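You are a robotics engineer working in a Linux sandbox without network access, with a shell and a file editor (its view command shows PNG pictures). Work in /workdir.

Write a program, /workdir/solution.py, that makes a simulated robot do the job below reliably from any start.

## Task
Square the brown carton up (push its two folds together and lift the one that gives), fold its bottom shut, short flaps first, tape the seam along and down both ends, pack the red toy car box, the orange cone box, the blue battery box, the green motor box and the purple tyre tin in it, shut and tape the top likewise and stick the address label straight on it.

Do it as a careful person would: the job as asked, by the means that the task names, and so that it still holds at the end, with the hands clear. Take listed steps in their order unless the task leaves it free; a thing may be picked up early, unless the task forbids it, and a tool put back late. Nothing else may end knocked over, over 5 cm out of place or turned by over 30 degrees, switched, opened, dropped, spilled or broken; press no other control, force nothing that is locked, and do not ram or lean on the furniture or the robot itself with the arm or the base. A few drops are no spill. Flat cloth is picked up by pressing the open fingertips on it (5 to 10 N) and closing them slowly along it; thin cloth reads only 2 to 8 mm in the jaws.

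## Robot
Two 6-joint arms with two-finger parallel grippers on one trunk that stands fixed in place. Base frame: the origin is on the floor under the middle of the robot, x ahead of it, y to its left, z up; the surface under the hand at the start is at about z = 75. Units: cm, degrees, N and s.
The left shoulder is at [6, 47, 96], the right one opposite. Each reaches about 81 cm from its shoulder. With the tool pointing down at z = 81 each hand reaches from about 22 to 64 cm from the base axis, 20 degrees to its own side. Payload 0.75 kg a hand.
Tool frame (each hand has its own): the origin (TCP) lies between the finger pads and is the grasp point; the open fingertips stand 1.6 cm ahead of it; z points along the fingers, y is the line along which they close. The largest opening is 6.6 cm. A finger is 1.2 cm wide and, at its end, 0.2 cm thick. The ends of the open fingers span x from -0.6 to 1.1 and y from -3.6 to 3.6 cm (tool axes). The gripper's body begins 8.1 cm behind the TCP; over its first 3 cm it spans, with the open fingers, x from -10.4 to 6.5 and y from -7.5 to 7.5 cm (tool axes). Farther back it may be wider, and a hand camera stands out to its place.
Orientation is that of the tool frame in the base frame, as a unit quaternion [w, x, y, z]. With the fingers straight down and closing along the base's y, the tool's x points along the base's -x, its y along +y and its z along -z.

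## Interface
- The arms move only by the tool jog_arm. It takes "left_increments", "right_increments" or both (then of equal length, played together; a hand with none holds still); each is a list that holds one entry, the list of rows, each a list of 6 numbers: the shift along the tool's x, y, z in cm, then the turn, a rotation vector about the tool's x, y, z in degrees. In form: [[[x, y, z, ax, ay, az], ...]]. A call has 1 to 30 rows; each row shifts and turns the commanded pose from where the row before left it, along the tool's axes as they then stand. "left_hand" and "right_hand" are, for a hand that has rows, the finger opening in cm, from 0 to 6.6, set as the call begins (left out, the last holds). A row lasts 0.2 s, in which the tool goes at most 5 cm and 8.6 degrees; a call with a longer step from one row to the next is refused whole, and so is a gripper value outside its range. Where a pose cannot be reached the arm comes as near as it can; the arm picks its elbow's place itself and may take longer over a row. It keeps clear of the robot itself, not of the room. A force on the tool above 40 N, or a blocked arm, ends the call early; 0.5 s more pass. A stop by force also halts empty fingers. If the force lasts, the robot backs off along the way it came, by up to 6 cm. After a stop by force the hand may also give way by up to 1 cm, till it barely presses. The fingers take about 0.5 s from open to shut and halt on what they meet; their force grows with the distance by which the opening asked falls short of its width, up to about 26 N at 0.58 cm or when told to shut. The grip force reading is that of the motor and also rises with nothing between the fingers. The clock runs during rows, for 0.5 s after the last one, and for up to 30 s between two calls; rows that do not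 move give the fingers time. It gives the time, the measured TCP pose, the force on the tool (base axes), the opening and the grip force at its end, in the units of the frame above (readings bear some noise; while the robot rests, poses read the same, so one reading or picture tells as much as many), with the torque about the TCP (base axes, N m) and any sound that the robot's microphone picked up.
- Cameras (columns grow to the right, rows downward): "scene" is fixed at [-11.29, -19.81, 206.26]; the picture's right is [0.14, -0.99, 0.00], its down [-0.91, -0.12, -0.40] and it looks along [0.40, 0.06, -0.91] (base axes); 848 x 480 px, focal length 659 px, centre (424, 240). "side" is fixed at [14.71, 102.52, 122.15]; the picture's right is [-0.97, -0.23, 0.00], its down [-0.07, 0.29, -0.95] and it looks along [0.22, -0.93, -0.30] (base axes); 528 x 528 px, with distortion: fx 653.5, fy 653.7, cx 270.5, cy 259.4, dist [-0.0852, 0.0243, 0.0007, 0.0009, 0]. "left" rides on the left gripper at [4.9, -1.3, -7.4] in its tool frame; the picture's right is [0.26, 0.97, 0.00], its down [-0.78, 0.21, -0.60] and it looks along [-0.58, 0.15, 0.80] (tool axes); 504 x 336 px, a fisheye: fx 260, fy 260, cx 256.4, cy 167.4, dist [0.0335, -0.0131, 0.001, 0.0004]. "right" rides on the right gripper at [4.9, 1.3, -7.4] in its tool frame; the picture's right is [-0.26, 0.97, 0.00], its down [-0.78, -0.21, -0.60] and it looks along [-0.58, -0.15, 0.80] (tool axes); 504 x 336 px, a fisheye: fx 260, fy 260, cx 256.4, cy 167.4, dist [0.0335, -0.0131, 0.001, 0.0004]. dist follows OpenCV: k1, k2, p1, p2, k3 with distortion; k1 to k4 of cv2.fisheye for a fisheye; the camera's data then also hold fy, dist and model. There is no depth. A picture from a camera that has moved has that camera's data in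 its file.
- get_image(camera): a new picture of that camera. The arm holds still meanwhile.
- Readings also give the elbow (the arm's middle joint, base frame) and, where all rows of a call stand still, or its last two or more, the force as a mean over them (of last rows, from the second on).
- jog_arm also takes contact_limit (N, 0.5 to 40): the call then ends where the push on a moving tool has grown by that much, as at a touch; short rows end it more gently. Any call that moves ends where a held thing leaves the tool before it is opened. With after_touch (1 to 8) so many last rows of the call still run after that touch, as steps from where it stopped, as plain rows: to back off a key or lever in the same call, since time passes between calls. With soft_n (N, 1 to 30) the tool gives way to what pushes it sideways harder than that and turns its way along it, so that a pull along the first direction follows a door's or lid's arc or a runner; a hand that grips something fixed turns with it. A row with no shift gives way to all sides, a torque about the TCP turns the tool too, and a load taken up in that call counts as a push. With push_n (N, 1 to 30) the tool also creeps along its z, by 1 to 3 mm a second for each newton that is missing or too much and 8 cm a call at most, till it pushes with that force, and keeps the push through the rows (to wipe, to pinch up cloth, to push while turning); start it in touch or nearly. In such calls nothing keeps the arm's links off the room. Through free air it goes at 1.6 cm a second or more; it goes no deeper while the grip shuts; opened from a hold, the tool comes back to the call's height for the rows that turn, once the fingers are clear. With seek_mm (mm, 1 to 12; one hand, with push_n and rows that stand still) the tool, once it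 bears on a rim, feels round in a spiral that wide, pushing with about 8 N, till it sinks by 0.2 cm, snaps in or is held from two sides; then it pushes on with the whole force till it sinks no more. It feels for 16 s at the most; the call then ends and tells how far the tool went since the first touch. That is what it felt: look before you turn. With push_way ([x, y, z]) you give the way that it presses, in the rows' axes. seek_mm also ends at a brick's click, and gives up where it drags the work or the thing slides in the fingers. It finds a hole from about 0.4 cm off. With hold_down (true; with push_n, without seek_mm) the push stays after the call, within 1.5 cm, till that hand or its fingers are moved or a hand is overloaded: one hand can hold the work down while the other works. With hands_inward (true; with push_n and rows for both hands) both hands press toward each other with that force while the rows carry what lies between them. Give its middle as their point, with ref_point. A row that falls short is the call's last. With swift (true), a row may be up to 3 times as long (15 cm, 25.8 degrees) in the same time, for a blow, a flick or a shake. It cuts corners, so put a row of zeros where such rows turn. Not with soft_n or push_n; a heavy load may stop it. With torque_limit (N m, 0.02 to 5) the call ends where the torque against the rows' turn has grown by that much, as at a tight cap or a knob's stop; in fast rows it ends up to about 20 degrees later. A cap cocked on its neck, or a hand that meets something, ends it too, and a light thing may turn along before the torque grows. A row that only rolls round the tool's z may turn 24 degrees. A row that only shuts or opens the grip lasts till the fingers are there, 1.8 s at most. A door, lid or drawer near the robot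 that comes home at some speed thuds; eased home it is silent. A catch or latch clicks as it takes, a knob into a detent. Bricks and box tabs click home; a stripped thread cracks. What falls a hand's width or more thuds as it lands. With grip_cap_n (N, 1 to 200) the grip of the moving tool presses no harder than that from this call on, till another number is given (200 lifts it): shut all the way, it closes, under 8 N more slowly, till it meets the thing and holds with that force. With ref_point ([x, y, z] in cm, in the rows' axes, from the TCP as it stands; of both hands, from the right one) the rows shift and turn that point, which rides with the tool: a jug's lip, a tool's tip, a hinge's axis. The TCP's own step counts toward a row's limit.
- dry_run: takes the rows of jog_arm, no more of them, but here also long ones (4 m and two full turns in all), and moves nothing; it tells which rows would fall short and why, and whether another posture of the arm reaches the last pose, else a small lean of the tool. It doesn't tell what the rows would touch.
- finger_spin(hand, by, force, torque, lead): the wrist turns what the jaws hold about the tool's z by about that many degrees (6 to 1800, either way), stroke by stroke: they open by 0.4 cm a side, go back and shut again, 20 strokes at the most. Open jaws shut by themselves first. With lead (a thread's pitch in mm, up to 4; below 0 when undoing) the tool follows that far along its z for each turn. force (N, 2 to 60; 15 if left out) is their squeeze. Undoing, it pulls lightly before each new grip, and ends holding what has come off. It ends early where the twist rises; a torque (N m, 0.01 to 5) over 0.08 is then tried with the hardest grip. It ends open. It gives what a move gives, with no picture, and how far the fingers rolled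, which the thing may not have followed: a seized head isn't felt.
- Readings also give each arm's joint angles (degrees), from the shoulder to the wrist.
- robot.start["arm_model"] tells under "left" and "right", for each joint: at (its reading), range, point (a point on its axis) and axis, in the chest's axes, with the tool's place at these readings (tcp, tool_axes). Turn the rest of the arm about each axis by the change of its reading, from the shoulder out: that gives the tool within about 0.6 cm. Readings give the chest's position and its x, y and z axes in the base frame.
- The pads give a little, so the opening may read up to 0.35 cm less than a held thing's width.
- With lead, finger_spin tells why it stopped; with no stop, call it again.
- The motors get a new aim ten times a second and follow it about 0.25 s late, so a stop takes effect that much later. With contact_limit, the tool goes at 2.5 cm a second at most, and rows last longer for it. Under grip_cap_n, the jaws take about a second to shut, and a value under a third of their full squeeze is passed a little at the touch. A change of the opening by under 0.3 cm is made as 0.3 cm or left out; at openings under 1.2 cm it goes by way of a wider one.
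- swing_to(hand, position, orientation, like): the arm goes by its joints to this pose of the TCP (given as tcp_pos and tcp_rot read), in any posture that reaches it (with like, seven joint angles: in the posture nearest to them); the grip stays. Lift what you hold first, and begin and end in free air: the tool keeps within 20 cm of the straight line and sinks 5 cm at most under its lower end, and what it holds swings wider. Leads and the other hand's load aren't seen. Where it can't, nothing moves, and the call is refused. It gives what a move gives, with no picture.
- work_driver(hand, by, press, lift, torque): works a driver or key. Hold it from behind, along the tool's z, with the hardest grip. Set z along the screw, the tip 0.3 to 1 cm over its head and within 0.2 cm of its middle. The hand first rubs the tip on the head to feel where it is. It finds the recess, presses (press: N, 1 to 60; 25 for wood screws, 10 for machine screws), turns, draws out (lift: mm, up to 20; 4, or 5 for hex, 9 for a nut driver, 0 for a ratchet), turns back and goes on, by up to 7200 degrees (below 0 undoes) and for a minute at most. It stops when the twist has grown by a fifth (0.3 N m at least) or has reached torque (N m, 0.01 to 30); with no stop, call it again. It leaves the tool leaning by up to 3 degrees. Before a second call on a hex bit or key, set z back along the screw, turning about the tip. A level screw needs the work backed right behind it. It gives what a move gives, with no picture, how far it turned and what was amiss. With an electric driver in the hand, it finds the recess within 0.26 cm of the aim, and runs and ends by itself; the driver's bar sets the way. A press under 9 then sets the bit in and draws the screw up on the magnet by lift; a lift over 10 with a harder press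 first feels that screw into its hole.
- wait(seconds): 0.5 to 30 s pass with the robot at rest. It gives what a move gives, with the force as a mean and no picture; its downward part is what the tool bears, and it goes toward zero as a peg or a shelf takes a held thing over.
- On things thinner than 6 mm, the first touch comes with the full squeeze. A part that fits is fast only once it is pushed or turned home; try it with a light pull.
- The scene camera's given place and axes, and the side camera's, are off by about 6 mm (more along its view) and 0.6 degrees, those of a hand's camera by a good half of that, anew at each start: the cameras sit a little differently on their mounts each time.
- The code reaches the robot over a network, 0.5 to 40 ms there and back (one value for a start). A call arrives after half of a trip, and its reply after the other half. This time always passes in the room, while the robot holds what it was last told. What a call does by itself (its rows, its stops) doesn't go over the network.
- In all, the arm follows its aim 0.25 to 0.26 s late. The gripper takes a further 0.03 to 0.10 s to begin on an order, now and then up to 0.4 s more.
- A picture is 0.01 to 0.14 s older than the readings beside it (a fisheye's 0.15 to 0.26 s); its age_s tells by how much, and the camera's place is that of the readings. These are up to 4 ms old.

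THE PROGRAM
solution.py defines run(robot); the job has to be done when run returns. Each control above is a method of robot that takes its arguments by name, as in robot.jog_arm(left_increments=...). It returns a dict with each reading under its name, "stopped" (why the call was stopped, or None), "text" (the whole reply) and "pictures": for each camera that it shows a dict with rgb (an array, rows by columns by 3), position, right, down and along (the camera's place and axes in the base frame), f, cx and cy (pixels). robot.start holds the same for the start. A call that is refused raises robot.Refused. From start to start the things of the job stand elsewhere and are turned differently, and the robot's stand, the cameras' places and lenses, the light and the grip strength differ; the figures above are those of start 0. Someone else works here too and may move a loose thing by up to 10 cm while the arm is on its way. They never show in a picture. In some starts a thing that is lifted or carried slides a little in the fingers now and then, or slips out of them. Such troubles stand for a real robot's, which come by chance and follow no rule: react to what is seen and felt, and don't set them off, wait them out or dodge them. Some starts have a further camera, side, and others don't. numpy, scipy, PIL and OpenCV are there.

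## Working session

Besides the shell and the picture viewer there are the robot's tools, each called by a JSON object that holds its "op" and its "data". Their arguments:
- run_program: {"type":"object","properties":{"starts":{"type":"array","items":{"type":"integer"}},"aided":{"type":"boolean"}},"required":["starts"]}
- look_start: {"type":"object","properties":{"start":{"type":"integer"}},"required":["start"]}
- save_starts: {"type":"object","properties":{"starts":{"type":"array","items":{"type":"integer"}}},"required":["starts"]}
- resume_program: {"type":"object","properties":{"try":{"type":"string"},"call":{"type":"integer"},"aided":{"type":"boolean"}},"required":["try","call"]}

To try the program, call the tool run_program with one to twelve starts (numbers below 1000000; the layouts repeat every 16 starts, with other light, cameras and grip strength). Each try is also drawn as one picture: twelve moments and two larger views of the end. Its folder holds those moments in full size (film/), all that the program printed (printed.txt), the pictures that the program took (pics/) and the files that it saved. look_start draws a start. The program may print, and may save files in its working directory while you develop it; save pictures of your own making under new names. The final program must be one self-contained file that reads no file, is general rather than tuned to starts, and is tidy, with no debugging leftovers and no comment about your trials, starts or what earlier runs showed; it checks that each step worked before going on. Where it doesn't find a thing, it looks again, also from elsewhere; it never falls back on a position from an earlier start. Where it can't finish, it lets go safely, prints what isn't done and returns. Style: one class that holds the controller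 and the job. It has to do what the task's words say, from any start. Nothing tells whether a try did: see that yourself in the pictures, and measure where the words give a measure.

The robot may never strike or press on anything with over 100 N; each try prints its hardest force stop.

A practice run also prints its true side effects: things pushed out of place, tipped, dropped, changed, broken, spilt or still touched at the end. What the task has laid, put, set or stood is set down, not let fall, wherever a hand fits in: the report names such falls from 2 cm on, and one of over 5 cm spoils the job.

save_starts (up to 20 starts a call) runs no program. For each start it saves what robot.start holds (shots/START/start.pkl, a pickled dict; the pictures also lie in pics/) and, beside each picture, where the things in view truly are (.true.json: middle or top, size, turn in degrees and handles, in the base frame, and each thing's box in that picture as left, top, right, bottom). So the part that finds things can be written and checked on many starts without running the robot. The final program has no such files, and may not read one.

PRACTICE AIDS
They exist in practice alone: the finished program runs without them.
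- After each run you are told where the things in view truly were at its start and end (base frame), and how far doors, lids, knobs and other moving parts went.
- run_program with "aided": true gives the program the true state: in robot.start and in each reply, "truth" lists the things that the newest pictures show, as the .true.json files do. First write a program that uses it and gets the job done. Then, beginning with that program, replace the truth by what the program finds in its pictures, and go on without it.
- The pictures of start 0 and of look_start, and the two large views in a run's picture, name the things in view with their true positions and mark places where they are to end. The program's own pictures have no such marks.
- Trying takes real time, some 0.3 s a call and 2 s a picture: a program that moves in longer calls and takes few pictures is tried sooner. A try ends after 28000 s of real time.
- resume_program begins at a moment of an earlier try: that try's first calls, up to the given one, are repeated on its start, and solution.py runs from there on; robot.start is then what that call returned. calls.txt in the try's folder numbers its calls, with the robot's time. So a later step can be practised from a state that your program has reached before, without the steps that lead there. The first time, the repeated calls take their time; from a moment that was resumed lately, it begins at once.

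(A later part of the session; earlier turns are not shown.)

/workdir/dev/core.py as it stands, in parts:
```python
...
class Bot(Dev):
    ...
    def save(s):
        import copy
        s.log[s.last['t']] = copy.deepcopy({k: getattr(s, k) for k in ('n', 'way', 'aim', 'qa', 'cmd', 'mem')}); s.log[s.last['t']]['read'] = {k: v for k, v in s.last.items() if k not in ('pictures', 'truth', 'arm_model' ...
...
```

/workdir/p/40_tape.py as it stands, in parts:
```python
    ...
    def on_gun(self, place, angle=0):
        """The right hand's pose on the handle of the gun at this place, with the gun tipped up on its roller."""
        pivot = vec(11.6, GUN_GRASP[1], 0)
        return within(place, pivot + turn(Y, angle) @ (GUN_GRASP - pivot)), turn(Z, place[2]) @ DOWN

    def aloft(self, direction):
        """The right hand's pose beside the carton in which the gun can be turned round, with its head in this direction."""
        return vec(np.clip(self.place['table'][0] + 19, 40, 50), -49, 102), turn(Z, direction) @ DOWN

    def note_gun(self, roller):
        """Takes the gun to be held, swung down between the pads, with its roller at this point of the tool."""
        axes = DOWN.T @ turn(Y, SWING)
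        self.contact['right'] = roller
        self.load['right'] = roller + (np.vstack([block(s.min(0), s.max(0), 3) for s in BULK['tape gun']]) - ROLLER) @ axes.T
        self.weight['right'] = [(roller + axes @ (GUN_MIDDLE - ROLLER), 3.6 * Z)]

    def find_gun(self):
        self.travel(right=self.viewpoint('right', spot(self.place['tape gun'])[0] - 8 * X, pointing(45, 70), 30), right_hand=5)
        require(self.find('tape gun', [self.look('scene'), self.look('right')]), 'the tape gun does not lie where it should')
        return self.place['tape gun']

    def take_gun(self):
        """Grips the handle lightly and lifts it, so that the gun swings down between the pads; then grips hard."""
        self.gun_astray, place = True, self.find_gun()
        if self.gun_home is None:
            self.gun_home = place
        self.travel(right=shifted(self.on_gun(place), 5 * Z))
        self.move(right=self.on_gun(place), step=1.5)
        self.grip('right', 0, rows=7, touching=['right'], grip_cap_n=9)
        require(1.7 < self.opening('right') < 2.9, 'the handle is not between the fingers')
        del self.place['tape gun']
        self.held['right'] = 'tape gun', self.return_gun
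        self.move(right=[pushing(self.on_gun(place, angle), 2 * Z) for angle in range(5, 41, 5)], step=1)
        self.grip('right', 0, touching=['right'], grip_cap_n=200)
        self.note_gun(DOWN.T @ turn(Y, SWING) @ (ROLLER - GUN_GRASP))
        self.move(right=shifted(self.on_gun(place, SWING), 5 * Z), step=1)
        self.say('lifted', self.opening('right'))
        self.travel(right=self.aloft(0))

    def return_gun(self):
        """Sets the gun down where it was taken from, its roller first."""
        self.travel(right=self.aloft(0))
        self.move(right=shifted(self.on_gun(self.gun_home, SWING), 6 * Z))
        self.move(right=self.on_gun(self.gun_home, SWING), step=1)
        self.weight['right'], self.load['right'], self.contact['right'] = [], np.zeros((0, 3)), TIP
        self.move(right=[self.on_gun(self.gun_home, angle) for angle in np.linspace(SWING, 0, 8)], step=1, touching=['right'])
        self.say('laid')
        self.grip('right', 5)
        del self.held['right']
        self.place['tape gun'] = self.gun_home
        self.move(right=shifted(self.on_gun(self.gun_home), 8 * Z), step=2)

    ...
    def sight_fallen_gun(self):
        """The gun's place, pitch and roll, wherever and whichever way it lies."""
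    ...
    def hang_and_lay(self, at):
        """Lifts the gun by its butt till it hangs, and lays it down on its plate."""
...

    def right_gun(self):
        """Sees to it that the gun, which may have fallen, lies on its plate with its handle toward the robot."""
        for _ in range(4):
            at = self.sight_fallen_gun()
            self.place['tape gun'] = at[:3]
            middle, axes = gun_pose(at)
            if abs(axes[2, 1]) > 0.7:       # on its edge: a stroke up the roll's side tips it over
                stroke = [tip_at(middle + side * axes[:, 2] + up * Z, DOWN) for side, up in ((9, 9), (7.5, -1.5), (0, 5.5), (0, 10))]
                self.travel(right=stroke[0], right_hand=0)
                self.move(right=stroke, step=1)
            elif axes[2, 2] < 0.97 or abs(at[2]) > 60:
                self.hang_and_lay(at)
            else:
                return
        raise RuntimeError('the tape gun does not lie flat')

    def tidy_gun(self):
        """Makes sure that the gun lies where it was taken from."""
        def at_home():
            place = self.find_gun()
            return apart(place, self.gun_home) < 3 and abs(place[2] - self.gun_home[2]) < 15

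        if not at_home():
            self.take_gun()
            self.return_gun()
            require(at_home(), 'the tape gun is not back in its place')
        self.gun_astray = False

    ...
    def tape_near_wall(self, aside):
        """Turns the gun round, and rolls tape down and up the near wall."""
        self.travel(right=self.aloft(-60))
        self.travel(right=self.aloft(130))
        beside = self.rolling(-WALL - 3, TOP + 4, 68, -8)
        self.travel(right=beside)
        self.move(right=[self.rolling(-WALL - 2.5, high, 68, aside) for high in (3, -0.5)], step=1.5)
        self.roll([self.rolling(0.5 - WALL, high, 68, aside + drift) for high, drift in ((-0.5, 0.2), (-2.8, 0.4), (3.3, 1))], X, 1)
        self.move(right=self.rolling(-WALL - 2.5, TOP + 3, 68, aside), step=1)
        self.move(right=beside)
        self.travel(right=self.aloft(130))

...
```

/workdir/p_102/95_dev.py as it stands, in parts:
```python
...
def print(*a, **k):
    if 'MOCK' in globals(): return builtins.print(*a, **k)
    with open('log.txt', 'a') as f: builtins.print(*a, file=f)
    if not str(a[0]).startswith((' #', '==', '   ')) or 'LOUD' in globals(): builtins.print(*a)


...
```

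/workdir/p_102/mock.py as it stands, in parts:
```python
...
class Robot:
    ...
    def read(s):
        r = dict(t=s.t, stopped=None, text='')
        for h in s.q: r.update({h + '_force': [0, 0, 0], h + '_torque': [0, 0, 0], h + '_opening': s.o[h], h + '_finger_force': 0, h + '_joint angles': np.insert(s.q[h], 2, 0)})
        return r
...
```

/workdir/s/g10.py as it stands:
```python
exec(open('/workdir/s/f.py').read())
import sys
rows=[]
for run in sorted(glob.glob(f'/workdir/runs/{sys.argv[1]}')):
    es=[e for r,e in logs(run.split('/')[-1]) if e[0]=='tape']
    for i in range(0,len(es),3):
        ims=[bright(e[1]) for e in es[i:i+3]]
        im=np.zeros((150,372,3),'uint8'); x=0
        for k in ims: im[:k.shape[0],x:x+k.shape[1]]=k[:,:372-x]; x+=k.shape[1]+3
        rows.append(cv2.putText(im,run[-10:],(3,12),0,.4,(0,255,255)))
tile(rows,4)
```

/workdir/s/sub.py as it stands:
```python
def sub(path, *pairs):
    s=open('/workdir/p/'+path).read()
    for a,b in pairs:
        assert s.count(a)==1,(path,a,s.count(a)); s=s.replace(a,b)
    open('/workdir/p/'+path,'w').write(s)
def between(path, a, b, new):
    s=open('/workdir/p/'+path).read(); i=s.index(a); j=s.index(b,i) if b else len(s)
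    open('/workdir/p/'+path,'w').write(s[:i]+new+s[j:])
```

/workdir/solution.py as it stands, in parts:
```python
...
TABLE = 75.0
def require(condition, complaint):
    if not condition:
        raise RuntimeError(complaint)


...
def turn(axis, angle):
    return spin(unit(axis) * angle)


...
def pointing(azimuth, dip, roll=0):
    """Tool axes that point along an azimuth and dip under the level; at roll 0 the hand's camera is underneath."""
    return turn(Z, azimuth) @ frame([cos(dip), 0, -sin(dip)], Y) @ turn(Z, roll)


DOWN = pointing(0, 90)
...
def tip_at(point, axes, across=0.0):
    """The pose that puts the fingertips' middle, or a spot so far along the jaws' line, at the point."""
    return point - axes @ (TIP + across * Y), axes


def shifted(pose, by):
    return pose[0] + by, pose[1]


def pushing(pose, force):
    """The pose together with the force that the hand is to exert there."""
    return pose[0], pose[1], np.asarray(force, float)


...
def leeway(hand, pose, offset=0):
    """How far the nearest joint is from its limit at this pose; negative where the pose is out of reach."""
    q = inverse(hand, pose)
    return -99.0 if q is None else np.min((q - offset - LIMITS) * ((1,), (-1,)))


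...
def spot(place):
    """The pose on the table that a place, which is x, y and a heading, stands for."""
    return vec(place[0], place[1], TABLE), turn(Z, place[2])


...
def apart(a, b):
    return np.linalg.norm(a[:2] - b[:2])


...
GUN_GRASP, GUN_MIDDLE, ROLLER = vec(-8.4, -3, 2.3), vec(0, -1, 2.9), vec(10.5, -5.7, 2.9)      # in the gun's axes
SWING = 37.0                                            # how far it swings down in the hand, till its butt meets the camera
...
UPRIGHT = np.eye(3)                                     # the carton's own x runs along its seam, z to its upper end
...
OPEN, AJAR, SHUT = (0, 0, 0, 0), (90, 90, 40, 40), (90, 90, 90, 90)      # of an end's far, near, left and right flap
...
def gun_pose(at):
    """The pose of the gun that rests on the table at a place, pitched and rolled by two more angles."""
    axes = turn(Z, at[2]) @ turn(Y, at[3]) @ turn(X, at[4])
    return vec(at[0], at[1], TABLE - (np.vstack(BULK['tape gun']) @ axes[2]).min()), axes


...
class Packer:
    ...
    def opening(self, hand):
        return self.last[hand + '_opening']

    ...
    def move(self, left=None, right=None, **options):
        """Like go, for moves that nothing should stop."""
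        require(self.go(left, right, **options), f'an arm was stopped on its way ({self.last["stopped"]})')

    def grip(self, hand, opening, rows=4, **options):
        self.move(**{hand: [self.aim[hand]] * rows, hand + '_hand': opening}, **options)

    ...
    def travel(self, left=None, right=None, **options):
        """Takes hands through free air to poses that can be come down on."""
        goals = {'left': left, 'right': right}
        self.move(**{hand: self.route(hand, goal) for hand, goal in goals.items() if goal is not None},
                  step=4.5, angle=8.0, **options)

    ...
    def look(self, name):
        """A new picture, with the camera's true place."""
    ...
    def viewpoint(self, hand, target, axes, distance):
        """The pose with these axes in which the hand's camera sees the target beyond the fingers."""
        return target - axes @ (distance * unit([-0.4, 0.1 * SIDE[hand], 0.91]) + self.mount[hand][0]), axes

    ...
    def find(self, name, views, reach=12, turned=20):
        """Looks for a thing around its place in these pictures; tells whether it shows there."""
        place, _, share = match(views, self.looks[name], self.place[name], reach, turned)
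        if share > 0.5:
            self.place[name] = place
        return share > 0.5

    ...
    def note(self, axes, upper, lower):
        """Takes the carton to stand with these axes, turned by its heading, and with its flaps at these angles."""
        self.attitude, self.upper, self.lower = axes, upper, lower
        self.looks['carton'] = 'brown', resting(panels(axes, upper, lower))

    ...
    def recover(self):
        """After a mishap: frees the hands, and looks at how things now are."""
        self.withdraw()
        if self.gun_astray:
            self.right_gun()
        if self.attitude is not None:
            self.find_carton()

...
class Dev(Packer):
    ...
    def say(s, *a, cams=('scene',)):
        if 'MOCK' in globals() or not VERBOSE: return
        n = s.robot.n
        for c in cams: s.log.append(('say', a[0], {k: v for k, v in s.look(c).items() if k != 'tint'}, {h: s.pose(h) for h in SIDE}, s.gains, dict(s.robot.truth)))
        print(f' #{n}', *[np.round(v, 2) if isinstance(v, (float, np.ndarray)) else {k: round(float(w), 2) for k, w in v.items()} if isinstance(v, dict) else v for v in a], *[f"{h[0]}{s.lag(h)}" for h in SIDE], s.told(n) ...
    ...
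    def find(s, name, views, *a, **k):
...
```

```bash
cd /workdir && cat s/k; cut -c1-230 runs/104*/log.txt | sed -e 's/ [a-z][a-z]=[-0-9]*//g' | head -90; python s/g10.py '104*'
```

```text
#!/bin/bash
# k RUN FROM TO: short log without carton and left lag
s/l "$1" ${2:-1} ${3:-999} 220 | sed -E 's/ C\[[^]]*\] -?[0-9.]+//; s/ l\[[^]]*\]//' | cut -c1-${4:-150}
from 102_start5/state_146.pkl
 #150 confirm 0.04 -0.062164307 l[ 0.2 -0.   0.4] r[-0.  -0.   0.2]  
 #151 closed l[-0.1  0.1 -0.3] r[-0.1 -0.  -0.4] C[42.6, -3.6, 87.6] 165.0 t90 
 #154 held l[-0.2  0.2 -0.7] r[ 0.   0.  -0.1] C[42.6, -3.6, 87.6] 165.0 t90 
 #159 found tape gun [ 52.5 -45.9   0.9] 0.1 
 #165 lifted 2.24 l[-0.4  0.2 -0.7] r[ 0.2 -0.1 -0.2] C[42.6, -3.6, 87.6] 165.0 t90 roller[ 34.7 -32.3 -10. ] lean [49.7 11.7] swing 37.9 off[-0.1  0.   0.3]
 #169 found carton [ 40.2 -11.1 -14.9] 0.1 C[42.6, -3.6, 87.6] 165.0 t90
 #174 pressed -0.03 2.21 l[-0.4  0.2 -0.7] r[0.3 0.3 0.9] C[42.6, -3.6, 87.6] 165.0 t90 roller[4.7 0.4 2. ] lean [17.3  0.5] swing 36.7 off[-0.1 -0.6  0.1]
 #176 rolled -0.01 2.21 l[-0.4  0.2 -0.7] r[0.3 0.8 0.8] C[42.6, -3.6, 87.6] 165.0 t90 roller[11.2  0.7  2. ] lean [17.4  1.3] swing 36.1 off[-0.1 -0.8 -0.1]
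 #182 pressed 0.22 2.18 l[-0.1  0.1 -0.6] r[0.2 0.1 0.6] C[42.6, -3.6, 87.6] 165.0 t90 roller[6.3 0.3 1.9] lean [-0.1  0.6] swing 37.0 off[ 0.  -0.9  0.1]
 #185 rolled 0.28 2.18 l[-0.1  0.2 -0.6] r[-0.2  0.2 -0.3] C[42.6, -3.6, 87.6] 165.0 t90 roller[-12.7  -0.1   1. ] lean [-0.9 -1. ] swing 36.4 off[-0.2 -0.8 -0.1]
 #192 pressed -0.98 2.52 l[-0.5  0.  -0.8] r[ 0.9 -1.1 -1.4] C[42.5, -3.6, 87.6] 165.0 t90 roller[13.1  0.1 -4.2] lean [1.8 0.3] swing 38.1 off[-0.1  4.1  0.8]
 #194 rolled -0.85 2.52 l[-0.5  0.  -0.8] r[ 0.8 -1.  -1.2] C[42.5, -3.6, 87.6] 165.0 t90 roller[13.2  0.3 -5.8] lean [2.3 0.4] swing 38.1 off[-0.2  4.2  0.8]
 #196 rolled -1.19 2.57 l[-0.7 -0.  -0.7] r[ 0.4 -1.  -1.7] C[42.5, -3.6, 87.6] 165.0 t90 roller[13.1  0.6 -0.1] lean [3.7 0.1] swing 37.7 off[-0.1  4.5  0.7]
 #205 pressed 0.81 2.16 l[-0.7  0.  -0.7] r[-1.2  0.8 -0.5] C[42.6, -3.6, 87.6] 165.0 t90 roller[-12.5  -0.5  -2.1] lean [65.3 -0.7] swing 35.0 off[-1.7 -0.6 -0.1]
 #207 rolled 0.88 2.16 l[-0.7  0.  -0.7] r[-1.1  0.8 -0.2] C[42.6, -3.6, 87.6] 165.0 t90 roller[-12.5  -0.3  -4. ] lean [66.  -1.1] swing 34.8 off[-1.6 -0.6 -0.2]
 #209 rolled 0.17 2.18 l[-0.7  0.  -0.7] r[-0.7  0.3 -0.3] C[42.6, -3.6, 87.6] 165.0 t90 roller[-12.   0.   2.] lean [66.5 -1.9] swing 35.1 off[-1.6 -0.7 -0.2]
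 #218 laid l[-0.1  0.1  0.2] r[-0.3 -0.1 -0.2] C[42.6, -3.6, 87.6] 165.0 t90 roller[ 33.2 -33.  -14.6] lean [74.8 15.2] swing 0.5 off[-20.2  -2.7  -2.4]
 #227 guises [  40.2  -11.1  -15.3 1244.8] [  40.3  -11.1  -15.4 1129.5] l[ 0.   0.1 -0. ] r[-0.2  0.2  0.1]  
 #227 found carton [ 40.2 -11.1 -15.3] 0.0 C[42.6, -3.6, 87.6] 165.0 t90
 #227 square [ 40.2 -11.1 -15.2  90.3] 1244.6512 0.9708042 l[ 0.   0.1 -0. ] r[-0.2  0.2  0.1]  
 #228 tape 0.73 0.8 l[ 0.   0.1 -0. ] r[-0.2  0.2  0.1]  
 #232 tape 0.64 0.68 l[ 0.1  0.3 -0.1] r[0.1 0.2 0.3]  
 #235 tape -0.0 1.05 l[ 0.1  0.4 -0.2] r[-0.1 -0.2  0. ]  
 #241 found tape gun [ 53.7 -46.3  -0.3] 1.3 
 #247 lifted 2.21 l[-0.1  0.2 -0.7] r[ 0.1 -0.1 -0.3] C[42.6, -3.6, 87.6] 165.0 t90 roller[ 36.3 -32.6  -9.6] lean [50.9 10.6] swing 36.9 off[-0.3  0.  -0.1]
 #251 found carton [ 40.2 -11.1 -15.6] 0.1 C[42.6, -3.6, 87.6] 165.0 t90
 #257 pressed 0.36 2.21 l[-0.1  0.2 -0.7] r[ 0.1  0.3 -0.3] C[42.6, -3.6, 87.6] 165.0 t90 roller[-12.5   0.7  -1.8] lean [64.8 -0.7] swing 36.0 off[-0.4 -1.1 -0.4]
 #259 rolled 0.54 2.21 l[-0.2  0.2 -0.7] r[ 0.2  0.2 -0. ] C[42.6, -3.6, 87.6] 165.0 t90 roller[-12.5   0.9  -4. ] lean [64.  -0.8] swing 36.0 off[-0.3 -1.3 -0.5]
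 #261 rolled 0.23 2.26 l[-0.2  0.2 -0.7] r[ 0.8  0.1 -0.4] C[42.6, -3.6, 87.6] 165.0 t90 roller[-12.1   1.    1.2] lean [62.  -2.4] swing 34.5 off[-0.6 -1.9 -0.9]
 #270 laid l[-0.   0.2  0.2] r[-0.3 -0.1 -0.2] C[42.6, -3.6, 87.6] 165.0 t90 roller[ 32.6 -33.2 -14.7] lean [74.8 15.2] swing 0.2 off[-19.   -3.   -2.4]
 #279 found carton [ 40.2 -11.1 -15.3] 0.1 C[42.6, -3.6, 87.6] 165.0 t90
 #279 square [ 40.3 -11.1 -15.3  89.3] 1250.7196 0.9706748 l[-0.   0.   0.1] r[-0.2  0.4 -0.1]  
 #280 tape 0.74 0.79 l[-0.   0.   0.1] r[-0.2  0.4 -0.1]  
 #284 tape 0.66 0.68 l[-0.  -0.1 -0.1] r[ 0.2 -0.1  0.3]  
 #287 tape -0.0 1.03 l[ 0.  -0.  -0.1] r[-0.   0.1  0.1]  
 #293 found tape gun [ 52.7 -46.4  -0.5] 0.6 
 #299 lifted 2.24 l[-0.   0.2 -0.7] r[ 0.1 -0.4  0. ] C[42.6, -3.6, 87.6] 165.0 t90 roller[ 35.  -33.5  -9.7] lean [50.2  9.8] swing 38.2 off[ 0.1 -0.   0.4]
 #303 found carton [ 40.2 -11.1 -15.3] 0.1 C[42.6, -3.6, 87.6] 165.0 t90
 #309 pressed 0.35 2.18 l[-0.   0.2 -0.7] r[-0.3  0.1 -0.2] C[42.6, -3.6, 87.6] 165.0 t90 roller[-12.5  -0.7  -1.6] lean [65.3  0.2] swing 36.9 off[-0.3 -0.9  0. ]
 #311 rolled 0.56 2.18 l[-0.   0.2 -0.7] r[-0.2  0.1 -0.1] C[42.6, -3.6, 87.6] 165.0 t90 roller[-12.6  -0.5  -3.9] lean [64.7  0.2] swing 37.0 off[-0.2 -1.  -0. ]
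 #313 rolled 0.16 2.21 l[-0.   0.2 -0.7] r[ 0.6  0.  -0.2] C[42.6, -3.6, 87.6] 165.0 t90 roller[-11.8  -0.4   2. ] lean [64.6 -1.7] swing 34.9 off[-0.6 -1.2 -0.5]
 #322 laid l[0.3 0.1 0.1] r[-0.2 -0.1 -0.1] C[42.6, -3.6, 87.6] 165.0 t90 roller[ 32.5 -33.2 -14.5] lean [75. 15.] swing -0.3 off[-19.1  -2.8  -2.4]
 #331 found carton [ 40.2 -11.1 -15.4] 0.1 C[42.6, -3.6, 87.6] 165.0 t90
 #331 square [ 40.3 -11.1 -15.2  89.3] 1244.4896 0.9706115 l[ 0. -0.  0.] r[0.  0.2 0.2]  
 #332 tape 0.75 0.8 l[ 0. -0.  0.] r[0.  0.2 0.2]  
 #336 tape 0.65 0.66 l[-0.1  0.2  0.2] r[-0.1 -0.1  0.3]  
 #339 tape -0.0 1.01 l[-0.1  0.2  0.1] r[0.2 0.1 0.1]  
While taping its bottom: some of the tape is missing
 #355 fallen [ 52.8 -46.3  -1.    1.8  -2.8] [ 52.5 -46.3  -0.5  -0.1  -0.4] G[48.8, -47.2, 77.9] 0.0 t0 h[[39.5, -49.0, 77.9]] l[ 0. -0. -0.] r[0.1 0.1 0.4]  
 #362 found carton [ 40.2 -11.1 -15.3] 0.0 C[42.6, -3.6, 87.6] 165.0 t90
 #362 square [ 40.2 -11.1 -15.3  89.5] 1248.8008 0.9718276 l[0.2 0.2 0.1] r[-0.1  0.  -0.1]  
 #363 tape 0.74 0.79 l[0.2 0.2 0.1] r[-0.1  0.  -0.1]  
 #367 tape 0.65 0.67 l[-0.1 -0.1 -0.1] r[-0.1  0.   0.4]  
 #370 tape 0.0 0.98 l[-0.1 -0.1 -0.2] r[0.1 0.  0.1]  
 #376 found tape gun [ 52.7 -46.3  -0.5] 0.2 
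 #382 lifted 2.24 l[-0.2  0.3 -0.7] r[-0.1 -0.2 -0.2] C[42.6, -3.6, 87.6] 165.0 t90 roller[ 34.6 -33.2  -9.9] lean [50.  10.3] swing 38.2 off[0.1 0.1 0.2]
   STOP 384 stopped in row 4 (right hand): the held thing left the tool;
While taping its bottom: an arm was stopped on its way (stopped in row 4 (right hand): the held thing left the tool; the commanded pose is now the measured one)
 #400 fallen [ 37.1 -40.9  34.2   0.6 174.8] [ 37.  -41.1  34.8  -1.3 177.8] G[33.4, -42.2, 77.7] 34.0 t174 h[[24.7, -45.9, 76.8]] l[-0.1  0.1 -0.1] r[-0.   0.2  0.3]  
 #403 butt 3.02 l[-0.1  0.1 -0.1] r[-0.1 -0.   5.3] C[42.6, -3.6, 87.6] 165.0 t90 
 #406 hanging 0.0 l[-0.1  0.1 -0.1] r[0.1 0.3 6.3] C[42.6, -3.6, 87.6] 165.0 t90 
While taping its bottom: the tape gun has slipped
 #424 fallen [ 37.1 -40.9  34.3  -0.  175. ] [ 37.  -41.1  34.5  -1.4 178.1] G[33.4, -42.2, 77.7] 34.0 t174 h[[24.7, -45.9, 76.8]] l[-0.   0.1 -0. ] r[0.1 0.2 0.3]  
 #427 butt 3.95 l[-0.   0.1 -0. ] r[-0.2 -0.   5.4] C[42.6, -3.6, 87.6] 165.0 t90 
While taping its bottom: the handle is not between the fingers
 #445 fallen [ 37.  -41.   34.3   0.1 174.8] [ 37.  -41.1  34.8  -1.6 177.5] G[33.4, -42.2, 77.7] 34.0 t174 h[[24.7, -45.9, 76.8]] l[ 0.1  0.1 -0.1] r[-0.1 -0.  -0. ]  
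 #448 butt 3.46 l[ 0.1  0.2 -0.1] r[-0.2 -0.   5.7] C[42.6, -3.6, 87.6] 165.0 t90 
 #451 hanging 0.0 l[ 0.   0.2 -0.1] r[-0.   0.2  7.4] C[42.6, -3.6, 87.6] 165.0 t90 
While taping its bottom: the tape gun has slipped
FAIL taping its bottom 452
```

View /workdir/v/a.png

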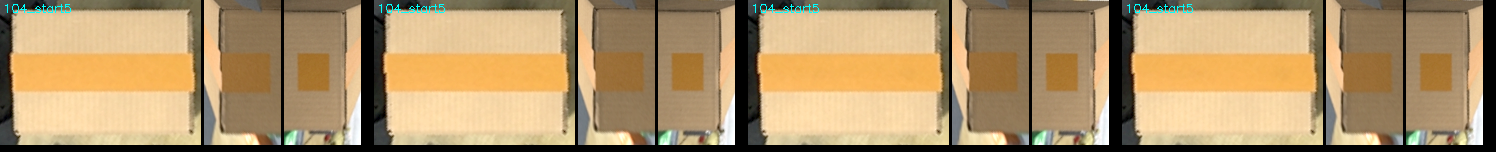

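```bash
cd /workdir && for f in runs/*/log.txt; do awk -v f=$f '/left the tool/ && /STOP/ {stop=$2; prev=last} / fallen / && stop {match($0,/G\[.*\]\]/); print f, stop, "after:", prev, "|", substr($0,RSTART,RLENGTH); stop=0} /^ #/ {last=$1" "$2" "$3}' $f; done; grep -c " lifted " runs/*/log.txt | awk -F: '{s+=$2} END {print s, "lifts"}'; grep -h "STOP.*left the tool" runs/*/log.txt | wc -l
```

```text
runs/095_start0/log.txt 450 after: #446 found tape | G[44.8, -52.2, 77.9] -9.0 t0 h[[35.3, -52.4, 77.9]]
runs/099_start8/log.txt 219 after: #212 rolled [0.3 | G[27.9, -10.2, 106.7] -89.0 t60 h[[26.2, -4.8, 114.3]]
runs/102_start2/log.txt 510 after: #506 rolled -0.88 | G[50.4, -30.1, 77.9] 161.0 t0 h[[59.8, -31.4, 77.9]]
runs/102_start5/log.txt 798 after: #795 lifted 2.24 | G[52.4, -49.9, 77.9] 122.0 t0 h[[58.8, -56.9, 78.0]]
runs/104_start5/log.txt 384 after: #382 lifted 2.24 | G[33.4, -42.2, 77.7] 34.0 t174 h[[24.7, -45.9, 76.8]]
75 lifts
12
```

```bash
cd /workdir && grep -B1 -A2 "STOP.*left the tool" runs/*/log.txt | cut -c1-210 | sed -E 's/ C\[[^]]*\] -?[0-9.]+//; s/ [lr]\[[^]]*\]//g; s/ [a-z][a-z]=[-0-9]*//g' | grep -v "STOP\|While\|^--"; grep -h " fallen " runs/*/log.txt | sed -E 's/.*(G\[.*\]\]).*/\1/' | sort -u
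```

```text
runs/087_start2/log.txt- #518 gripped red box 3.86 t90 
runs/087_start2/log.txt-FAIL pack 520 an arm was stopped on its way
runs/089_start4/log.txt- #339 gripped red box right 61 3.82 t90 
runs/089_start4/log.txt- #349 found red box [ 33.9  -2.3 -48.8] 8.6 
runs/089_start6/log.txt- #353 gripped orange box left 61 4.11 t90  
runs/089_start6/log.txt- #363 found orange box [41.3  5.2 75.5] 4.4 
runs/089_start7/log.txt- #218 taped t90 roller[ -6.8 -20.1   9. ] lean [-37.1  19. ] swing 46.7 off[ 1.3 -0.7  1
runs/089_start7/log.txt- #232 found carton [ 40.  -12.2 -14.7] 0.3 t90
runs/089_start7/log.txt- #778 found carton [ 40.1 -12.6 -13.5] 0.3 t90
runs/089_start7/log.txt- #790 found carton [ 39.9 -12.3 -13.3] 0.4 t90
runs/095_start0/log.txt- #446 found tape gun [ 48.2 -50.8  -8.6] 0.1 
runs/095_start0/log.txt- #466 fallen [ 47.9 -51.9 -10.3   0.1   0.5] [ 48.1 -52.  -10.2  -0.2  -0.6] 368.88458 0.96254313 G[44.8, -52.2, 77.9] -9.0 t0 h[[35.3, -52.4, 77.9]]  
runs/099_start8/log.txt- #212 rolled [0.3 0.4 0.4 0.5 1.1 2.  2.  2.  2. ] 0.16 19.1 t90 roller[-12.7  -8.9   1.7
runs/099_start8/log.txt- #234 fallen [ 51.5  -9.7 167.   -6.8 -99.7] [  43.1  -16.   371.3 -106.8 -112.9] 17.385216 0.6332115 G[27.9, -10.2, 106.7] -89.0 t60 h[[26.2, -4.8, 114.3]] r[0.  0.  0
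runs/102_start0/log.txt- #1174 found tape gun [ 47.8 -50.6  -8.4] 0.1 
runs/102_start0/log.txt-FAIL taping its bottom 1178
runs/102_start2/log.txt- #506 rolled -0.88 t90 roller[12.8 -0.3 -1.5] lean [1.  1.6] swing 37.0 off[-0.4  3.8  0
runs/102_start2/log.txt- #526 fallen [ 46.7 -30.2 159.7   0.5  -1.1] [ 46.4 -30.2 159.6   0.    0. ] G[50.4, -30.1, 77.9] 161.0 t0 h[[59.8, -31.4, 77.9]]  
runs/102_start5/log.txt- #795 lifted 2.24 t90 roller[ 35.7 -32.7  -9.7] lean [49.5 10.8] swing 38.5 off[-0.1  0.
runs/102_start5/log.txt- #814 fallen [ 49.8 -47.4 120.4   0.1  -0.1] [ 49.3 -47.5 121.    0.    0. ] G[52.4, -49.9, 77.9] 122.0 t0 h[[58.8, -56.9, 78.0]]  
runs/102_start5/log.txt- #1225 lifted 2.21 t90 roller[ 35.8 -33.3  -9.3] lean [50.9 10.2] swing 37.2 off[-0.3 -0
runs/102_start5/log.txt-FAIL taping its bottom 1228
runs/104_start5/log.txt- #382 lifted 2.24 t90 roller[ 34.6 -33.2  -9.9] lean [50.  10.3] swing 38.2 off[0.1 0.1 
runs/104_start5/log.txt- #400 fallen [ 37.1 -40.9  34.2   0.6 174.8] [ 37.  -41.1  34.8  -1.3 177.8] G[33.4, -42.2, 77.7] 34.0 t174 h[[24.7, -45.9, 76.8]]  
G[25.7, -30.7, 77.7] 96.0 t176 h[[25.0, -40.2, 77.1]]
G[26.0, -30.3, 77.7] 96.0 t176 h[[25.3, -39.8, 77.1]]
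G[27.9, -10.2, 106.7] -89.0 t60 h[[26.2, -4.8, 114.3]]
G[31.1, -66.4, 77.9] 161.0 t0 h[[40.5, -67.8, 77.9]]
G[33.4, -42.2, 77.7] 34.0 t174 h[[24.7, -45.9, 76.8]]
G[37.0, -42.4, 77.9] -12.0 t0 h[[27.5, -42.1, 77.9]]
G[37.7, -41.0, 77.9] -12.0 t0 h[[28.2, -40.7, 77.9]]
G[37.8, -34.2, 79.9] 149.0 t90 h[[45.8, -39.1, 78.2]]
G[37.9, -40.9, 77.9] -12.0 t0 h[[28.4, -40.7, 77.9]]
G[38.0, -41.2, 77.9] -13.0 t0 h[[28.5, -40.9, 77.9]]
G[38.0, -41.3, 77.9] -12.0 t0 h[[28.5, -41.0, 77.9]]
G[38.4, -41.4, 77.9] -12.0 t0 h[[28.9, -41.2, 77.9]]
G[38.5, -41.2, 77.9] -13.0 t0 h[[29.0, -40.8, 77.9]]
G[39.3, -30.5, 81.9] -91.0 t147 h[[41.1, -22.3, 86.5]]
G[41.2, -29.7, 79.9] 131.0 t90 h[[47.4, -36.7, 78.2]]
G[42.8, -38.4, 77.9] 6.0 t0 h[[33.7, -41.1, 77.9]]
G[44.4, -51.1, 77.9] -8.0 t0 h[[34.9, -51.6, 77.9]]
G[44.8, -45.0, 77.9] -9.0 t0 h[[35.3, -45.3, 77.9]]
G[44.8, -51.1, 77.9] -8.0 t0 h[[35.3, -51.5, 77.9]]
G[44.8, -51.2, 77.9] -8.0 t0 h[[35.3, -51.7, 77.9]]
G[44.8, -52.2, 77.9] -9.0 t0 h[[35.3, -52.4, 77.9]]
G[45.0, -51.2, 77.9] -8.0 t0 h[[35.5, -51.7, 77.9]]
G[45.2, -51.0, 77.9] -8.0 t0 h[[35.7, -51.5, 77.9]]
G[45.4, -51.3, 77.9] -8.0 t0 h[[35.9, -51.7, 77.9]]
G[45.5, -46.8, 77.9] -30.0 t0 h[[36.5, -43.7, 77.9]]
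G[45.6, -45.5, 77.9] -8.0 t0 h[[36.1, -45.9, 77.9]]
G[45.8, -26.2, 79.9] 114.0 t90 h[[49.6, -34.7, 78.2]]
G[46.9, -41.3, 77.9] -10.0 t0 h[[37.4, -41.4, 77.9]]
G[47.1, -43.4, 77.9] 24.0 t0 h[[39.2, -48.7, 77.9]]
G[47.4, -41.4, 77.9] -10.0 t0 h[[37.9, -41.6, 77.9]]
G[47.9, -41.2, 77.9] -9.0 t0 h[[38.4, -41.4, 77.9]]
G[48.1, -43.4, 77.9] 23.0 t0 h[[40.1, -48.6, 77.9]]
G[48.8, -47.2, 77.9] 0.0 t0 h[[39.5, -49.0, 77.9]]
G[48.9, -47.7, 77.9] -2.0 t0 h[[39.5, -49.2, 77.9]]
G[49.4, -41.2, 77.9] -9.0 t0 h[[39.9, -41.5, 77.9]]
G[49.6, -47.1, 77.9] 0.0 t0 h[[40.3, -48.8, 77.9]]
G[49.7, -46.9, 77.9] 1.0 t0 h[[40.4, -48.7, 77.9]]
G[49.7, -47.1, 77.9] 1.0 t0 h[[40.3, -48.9, 77.9]]
G[50.4, -30.1, 77.9] 161.0 t0 h[[59.8, -31.4, 77.9]]
G[51.2, -24.9, 79.9] 91.0 t90 h[[51.4, -34.2, 78.2]]
G[52.4, -49.9, 77.9] 122.0 t0 h[[58.8, -56.9, 78.0]]
G[54.0, -40.7, 77.9] -8.0 t0 h[[44.5, -41.1, 77.9]]
```

```bash
cd /workdir && cat > /tmp/e.py <<'EOF'
exec(open('s/sub.py').read())
between('40_tape.py', '    def find_gun(self):', '    def return_gun(self):', '''    def find_gun(self):
        target = np.clip(spot(self.place['tape gun'])[0], (42, -52, TABLE), (58, -25, TABLE))
        self.travel(right=self.viewpoint('right', target - 8 * X, pointing(45, 70), 30), right_hand=5)
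        require(self.find('tape gun', [self.look('scene'), self.look('right')]), 'the tape gun does not lie where it should')
        return self.place['tape gun']

    def take_gun(self, place, pitch=0):
        """Grips the handle lightly and lifts it, so that the gun swings down between the pads; then grips hard."""
        self.gun_astray = True
        if self.gun_home is None:
            self.gun_home = place
        self.travel(right=shifted(self.on_gun(place, pitch), 5 * Z), right_hand=5)
        self.move(right=self.on_gun(place, pitch), step=1.5)
        self.grip('right', 0, rows=7, touching=['right'], grip_cap_n=9)
        require(1.7 < self.opening('right') < 2.9, 'the handle is not between the fingers')
        del self.place['tape gun']
        self.held['right'] = 'tape gun', self.return_gun
        self.move(right=[pushing(self.on_gun(place, angle), 2 * Z) for angle in np.linspace(pitch, 40, 9)[1:]], step=1)
        self.grip('right', 0, touching=['right'], grip_cap_n=200)
        self.note_gun(DOWN.T @ turn(Y, SWING) @ (ROLLER - GUN_GRASP))
        self.move(right=shifted(self.on_gun(place, SWING), 5 * Z), step=1)
        self.say('lifted', self.opening('right'))
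        self.travel(right=self.aloft(0))

''')
between('40_tape.py', '    def right_gun(self):', '    def tidy_gun(self):', '''    def right_gun(self):
        """Sees to it that the gun, which may have fallen, lies on its plate where the hand can take it."""
        for _ in range(5):
            at = self.sight_fallen_gun()
            self.place['tape gun'] = at[:3]
            middle, axes = gun_pose(at)
            grasp, pitch = middle + axes @ (GUN_GRASP + 0.6 * Z), max(at[3], 0)
            place = at[:3] + (grasp - self.on_gun(at[:3], pitch)[0]) * (1, 1, 0)
            handy = grasp[0] > 24 and min(leeway('right', self.on_gun(place, angle)) for angle in (0, 55)) > 6
            if abs(axes[2, 1]) > 0.7:       # on its edge: a stroke up the roll's side tips it over
                stroke = [tip_at(middle + side * axes[:, 2] + up * Z, DOWN) for side, up in ((9, 9), (7.5, -1.5), (0, 5.5), (0, 10))]
                self.travel(right=stroke[0], right_hand=0)
                self.move(right=stroke, step=1)
            elif handy and axes[2, 2] > 0.97:
                return
            elif handy and (apart(place, self.gun_home) > 5 or abs(place[2] - self.gun_home[2]) > 30):
                self.take_gun(place, pitch)
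                self.return_gun()
            else:
                self.hang_and_lay(at)
        raise RuntimeError('the tape gun does not lie flat')

''')
sub('40_tape.py',
('''        if not at_home():
            self.take_gun()
''','''        if not at_home():
            self.take_gun(self.place['tape gun'])
'''),
('''        self.take_gun()
        self.travel(right=self.aloft(-60))''','''        self.take_gun(self.find_gun())
        self.travel(right=self.aloft(-60))'''),
('for high in (3, -0.5)], step=1.5)','for high in (3, 0.7)], step=1.5)'),
('((-0.5, 0.2), (-2.8, 0.4), (3.3, 1))], X, 1)','((0.7, 0.2), (-2.8, 0.4), (3.3, 1))], X, 3)'))
EOF
python /tmp/e.py && p/b 4 && cat >> solution.py <<'EOF'
LAST = 5
STATE = '/workdir/runs/102_start5/state_146.pkl', 384
def PATCH(s):
    s.note(UPRIGHT, SHUT, OPEN); s.gun_astray = True; s.gun_home = s.place['tape gun']; s.index = 4
    s.recover()
EOF
```

```text
(no output)
```

{"op": "resume_program", "data": {"try": "104_start5", "call": 384, "aided": true}}

```text
start 5: the program ran to its end; ended at 2681 s after 921 calls; force stops 0; side effects: none; picture: runs/105_start5/film.png
truly, at the start (base frame, cm): brown carton middle [46.0, -13.6, 75.2], turned -85.0 degrees; red toy car box middle [37.7, 19.3, 77.2], turned -90.0 degrees; brown carton inside top [41.5, -14.0, 82.8], turned -85.0 degrees; orange cone box middle [45.1, 19.7, 77.0], turned -90.0 degrees; blue battery box middle [52.0, 16.5, 77.2], turned -90.0 degrees; green motor box middle [46.1, 8.5, 76.9], turned -90.0 degrees; purple tyre tin middle [38.1, 8.1, 77.2], turned -90.0 degrees; address label middle [62.8, 7.4, 82.5], turned -91.0 degrees; grey order tray middle [44.5, 14.5, 75.6], turned -90.0 degrees; brown carton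 left bottom flap middle [37.2, -10.9, 75.8], turned to 0.0 degrees (shut 90.0, open 0.0); brown carton front bottom flap middle [37.1, -14.4, 75.2], turned to 0.0 degrees (shut 90.0, open 0.0); brown carton left wall middle [45.7, -10.1, 75.8], turned to 2.0 degrees (shut 90.0, open 0.0); brown carton back bottom flap middle [38.5, -29.3, 76.1], turned to 0.0 degrees (shut 90.0, open 0.0); label feeder middle [65.4, 7.3, 78.7], turned -91.0 degrees; brown carton right bottom flap middle [39.2, -32.8, 75.4], turned to -0.0 degrees (shut 90.0, open 0.0); brown carton back wall middle [47.3, -28.5, 76.1], turned to 178.0 degrees (shut 90.0, open 0.0)
truly, at the end (base frame, cm): brown carton middle [43.4, -5.5, 87.6], turned 176.0 degrees; red toy car box middle [37.7, 19.3, 77.2], turned -90.0 degrees; brown carton inside top [42.8, -13.1, 92.1], turned 176.0 degrees; orange cone box middle [45.1, 19.7, 77.0], turned -90.0 degrees; blue battery box middle [52.0, 16.5, 77.2], turned -90.0 degrees; green motor box middle [46.1, 8.5, 76.9], turned -90.0 degrees; purple tyre tin middle [38.1, 8.1, 77.2], turned -90.0 degrees; address label middle [62.8, 7.4, 82.5], turned -91.0 degrees; brown carton front bottom flap middle [43.1, -9.3, 92.7], turned to 90.3 degrees (shut 90.0, open 0.0); brown carton left bottom flap middle [50.0, -13.5, 92.3], turned to 90.0 degrees (shut 90.0, open 0.0); brown carton back bottom flap middle [42.1, -17.0, 93.2], turned to 82.1 degrees (shut 90.0, open 0.0); brown carton right bottom flap middle [35.2, -12.7, 92.3], turned to 90.0 degrees (shut 90.0, open 0.0); red tape gun middle [44.3, -51.8, 77.9], turned 1.0 degrees; brown carton left wall middle [53.8, -13.9, 87.6], turned to 88.0 degrees (shut 90.0, open 0.0); brown carton right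 wall middle [31.4, -12.4, 87.6], turned to 88.0 degrees (shut 90.0, open 0.0); brown carton back wall middle [41.8, -20.8, 87.6], turned to 92.0 degrees (shut 90.0, open 0.0)
truly, parts that move: brown carton left bottom flap turns from 90 (shut) to 0 (open) degrees: 0 at the start, 0 to 90.1 on the way, 90 at the end; brown carton front bottom flap turns from 90 (shut) to 0 (open) degrees: 0 at the start, 0 to 90.4 on the way, 90.3 at the end; brown carton left wall turns from 90 (shut) to 0 (open) degrees: 2 at the start, 2 to 89.3 on the way, 88 at the end; brown carton back bottom flap turns from 90 (shut) to 0 (open) degrees: 0 at the start, 0 to 90.3 on the way, 82.1 at the end; brown carton right bottom flap turns from 90 (shut) to 0 (open) degrees: -0 at the start, -0 to 90.1 on the way, 90 at the end; brown carton back wall turns from 90 (shut) to 0 (open) degrees: 178 at the start, 90.7 to 178 on the way, 92 at the end; brown carton back top flap turns from 90 (shut) to 0 (open) degrees: 1.5 at the start, 0.1 to 2.8 on the way, 2.7 at the end; brown carton front top flap turns from 90 (shut) to 0 (open) degrees: 0.8 at the start, 0.3 to 1.9 on the way, 1.3 at the end
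from 102_start5/state_146.pkl
While taping its bottom: some of the tape is missing
While taping its bottom: some of the tape is missing
While taping its bottom: some of the tape is missing
While taping its bottom: some of the tape is missing
While taping its bottom: an arm was stopped on its way (stopped in row 3 (right hand): the held thing left the tool; the commanded pose is now the measured one)
FAIL taping its bottom 1305
```

```bash
cd /workdir; cut -c1-230 runs/105*/log.txt | sed -E 's/ [a-z][a-z]=[-0-9]*//g; s/ l\[[^]]*\]//; s/ t90//' | grep -v "square\|found" | head -36; python s/g10.py '105*'; python -c "
from PIL import Image
im=Image.open('v/a.png'); print(im.size); im.crop((0,0,1500,150)).save('v/a.png')"
```

```text
from 102_start5/state_146.pkl
 #401 fallen [ 50.3 -51.   11.8   5.9 -10.2] [ 49.5 -51.4  13.1  -0.    0.1] G[46.3, -53.2, 77.9] 14.0 t0 h[[37.6, -57.1, 77.9]] r[-0.1  0.1  0.3]  
 #409 tape 0.75 0.8 r[ 0.  -0.1 -0.1]  
 #413 tape 0.62 0.65 r[0.1 0.1 0.3]  
 #416 tape -0.0 0.42 r[-0.1 -0.2  0.2]  
 #428 lifted 2.21 r[ 0.1 -0.1 -0.2] C[42.6, -3.6, 87.6] 165.0 roller[ 33.7 -35.6  -9.6] lean [45.3 20.9] swing 37.3 off[-0.1 -0.1 -0. ]
 #438 pressed 0.47 2.21 r[ 0.3  0.  -0.3] C[42.6, -3.6, 87.6] 165.0 roller[-12.5  -0.6  -0.7] lean [63.5 -2.1] swing 34.5 off[-0.4 -1.3 -0.9]
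 #440 rolled 0.79 2.21 r[ 0.4  0.2 -0.3] C[42.6, -3.6, 87.6] 165.0 roller[-12.5  -0.2  -4.2] lean [62.9 -1.5] swing 34.6 off[-0.4 -1.3 -0.9]
 #442 rolled 0.53 2.34 r[ 1.1 -0.1 -0.6] C[42.6, -3.6, 87.6] 165.0 roller[-12.4   0.2   0.5] lean [58.9 -1.9] swing 34.4 off[-0.3 -2.5 -1. ]
 #451 laid r[-0.1 -0.2 -0.3] C[42.6, -3.7, 87.6] 165.0 roller[ 32.9 -33.3 -14.6] lean [75.6 14.4] swing 0.1 off[-19.3  -3.   -2.6]
 #461 tape 0.77 0.8 r[0.2 0.3 0.2]  
 #465 tape 0.61 0.64 r[-0.2  0.   0.2]  
 #468 tape -0.0 0.45 r[ 0.1  0.1 -0.1]  
 #480 lifted 2.24 r[ 0.1  0.  -0.2] C[42.6, -3.6, 87.6] 165.0 roller[ 34.9 -32.9 -10.1] lean [49.6 10.3] swing 38.8 off[0.3 0.  0.5]
 #490 pressed 0.42 2.21 r[ 0.4  0.  -0.3] C[42.6, -3.6, 87.6] 165.0 roller[-12.6   0.4  -0.8] lean [63.4 -1.9] swing 34.9 off[-0.2 -1.5 -0.7]
 #492 rolled 0.77 2.21 r[ 0.5  0.3 -0.1] C[42.6, -3.6, 87.6] 165.0 roller[-12.5   0.4  -4.1] lean [63.3 -2.6] swing 33.6 off[-0.5 -1.4 -1.1]
 #494 rolled 0.26 2.29 r[ 1.3 -0.2 -0.2] C[42.6, -3.6, 87.6] 165.0 roller[-12.2   0.1   1.1] lean [60.4 -5.3] swing 31.5 off[-0.6 -2.3 -1.8]
 #503 laid r[-0.1 -0.1 -0.1] C[42.6, -3.7, 87.6] 165.0 roller[ 32.2 -33.6 -14.5] lean [75.9 14.1] swing -0.2 off[-18.8  -2.9  -2.3]
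 #513 tape 0.76 0.8 r[-0.2  0.1  0.2]  
 #517 tape 0.61 0.63 r[0.1 0.1 0.3]  
 #520 tape 0.0 0.46 r[ 0.  -0.1  0.1]  
 #532 lifted 2.26 r[ 0.2 -0.2 -0.2] C[42.6, -3.6, 87.6] 165.0 roller[ 34.6 -33.3 -10.3] lean [49.1 10.2] swing 39.1 off[0.4 0.1 0.7]
 #542 pressed 0.39 2.21 r[ 0.2  0.3 -0.4] C[42.6, -3.6, 87.6] 165.0 roller[-12.7  -0.9  -0.9] lean [63.4 -1. ] swing 35.4 off[-0.2 -1.4 -0.6]
 #544 rolled 0.75 2.24 r[ 0.5  0.5 -0.2] C[42.6, -3.6, 87.6] 165.0 roller[-12.6  -0.8  -4.4] lean [62.7 -1.7] swing 34.0 off[-0.4 -1.6 -1. ]
 #546 rolled 0.49 2.31 r[ 1.1  0.2 -0.8] C[42.6, -3.6, 87.6] 165.0 roller[-12.7  -1.5   0.4] lean [58.6 -5.6] swing 30.4 off[-0.8 -2.5 -2.2]
 #555 laid r[-0.1 -0.  -0.1] C[42.6, -3.7, 87.6] 165.0 roller[ 32.4 -33.3 -14.5] lean [75.6 14.4] swing -0.0 off[-18.9  -2.9  -2.3]
 #565 tape 0.75 0.8 r[ 0.   0.2 -0. ]  
 #569 tape 0.61 0.63 r[ 0.1 -0.   0.2]  
 #572 tape -0.0 0.44 r[0.  0.3 0.1]  
While taping its bottom: some of the tape is missing
 #588 fallen [ 52.7 -46.2  -1.2   1.9  -3.5] [ 52.4 -46.2  -0.7  -0.1  -0.1] G[48.7, -47.1, 77.9] 0.0 t0 h[[39.4, -48.9, 77.9]] r[-0.2 -0.   0.3]  
 #596 tape 0.75 0.79 r[ 0.  -0.1 -0.1]  
 #600 tape 0.61 0.64 r[0.2 0.2 0.2]  
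 #603 tape -0.0 0.43 r[ 0.1 -0.   0.1]  
 #615 lifted 2.24 r[ 0.  -0.1 -0.1] C[42.6, -3.6, 87.6] 165.0 roller[ 34.4 -33.1  -9.8] lean [50.1 10.1] swing 38.1 off[0.1 0.1 0.3]
 #625 pressed 0.44 2.21 r[ 0.2 -0.1 -0.3] C[42.6, -3.6, 87.6] 165.0 roller[-12.5  -0.1  -0.7] lean [63.4 -0.6] swing 36.4 off[-0.1 -1.3 -0.3]
(1496, 760)
```

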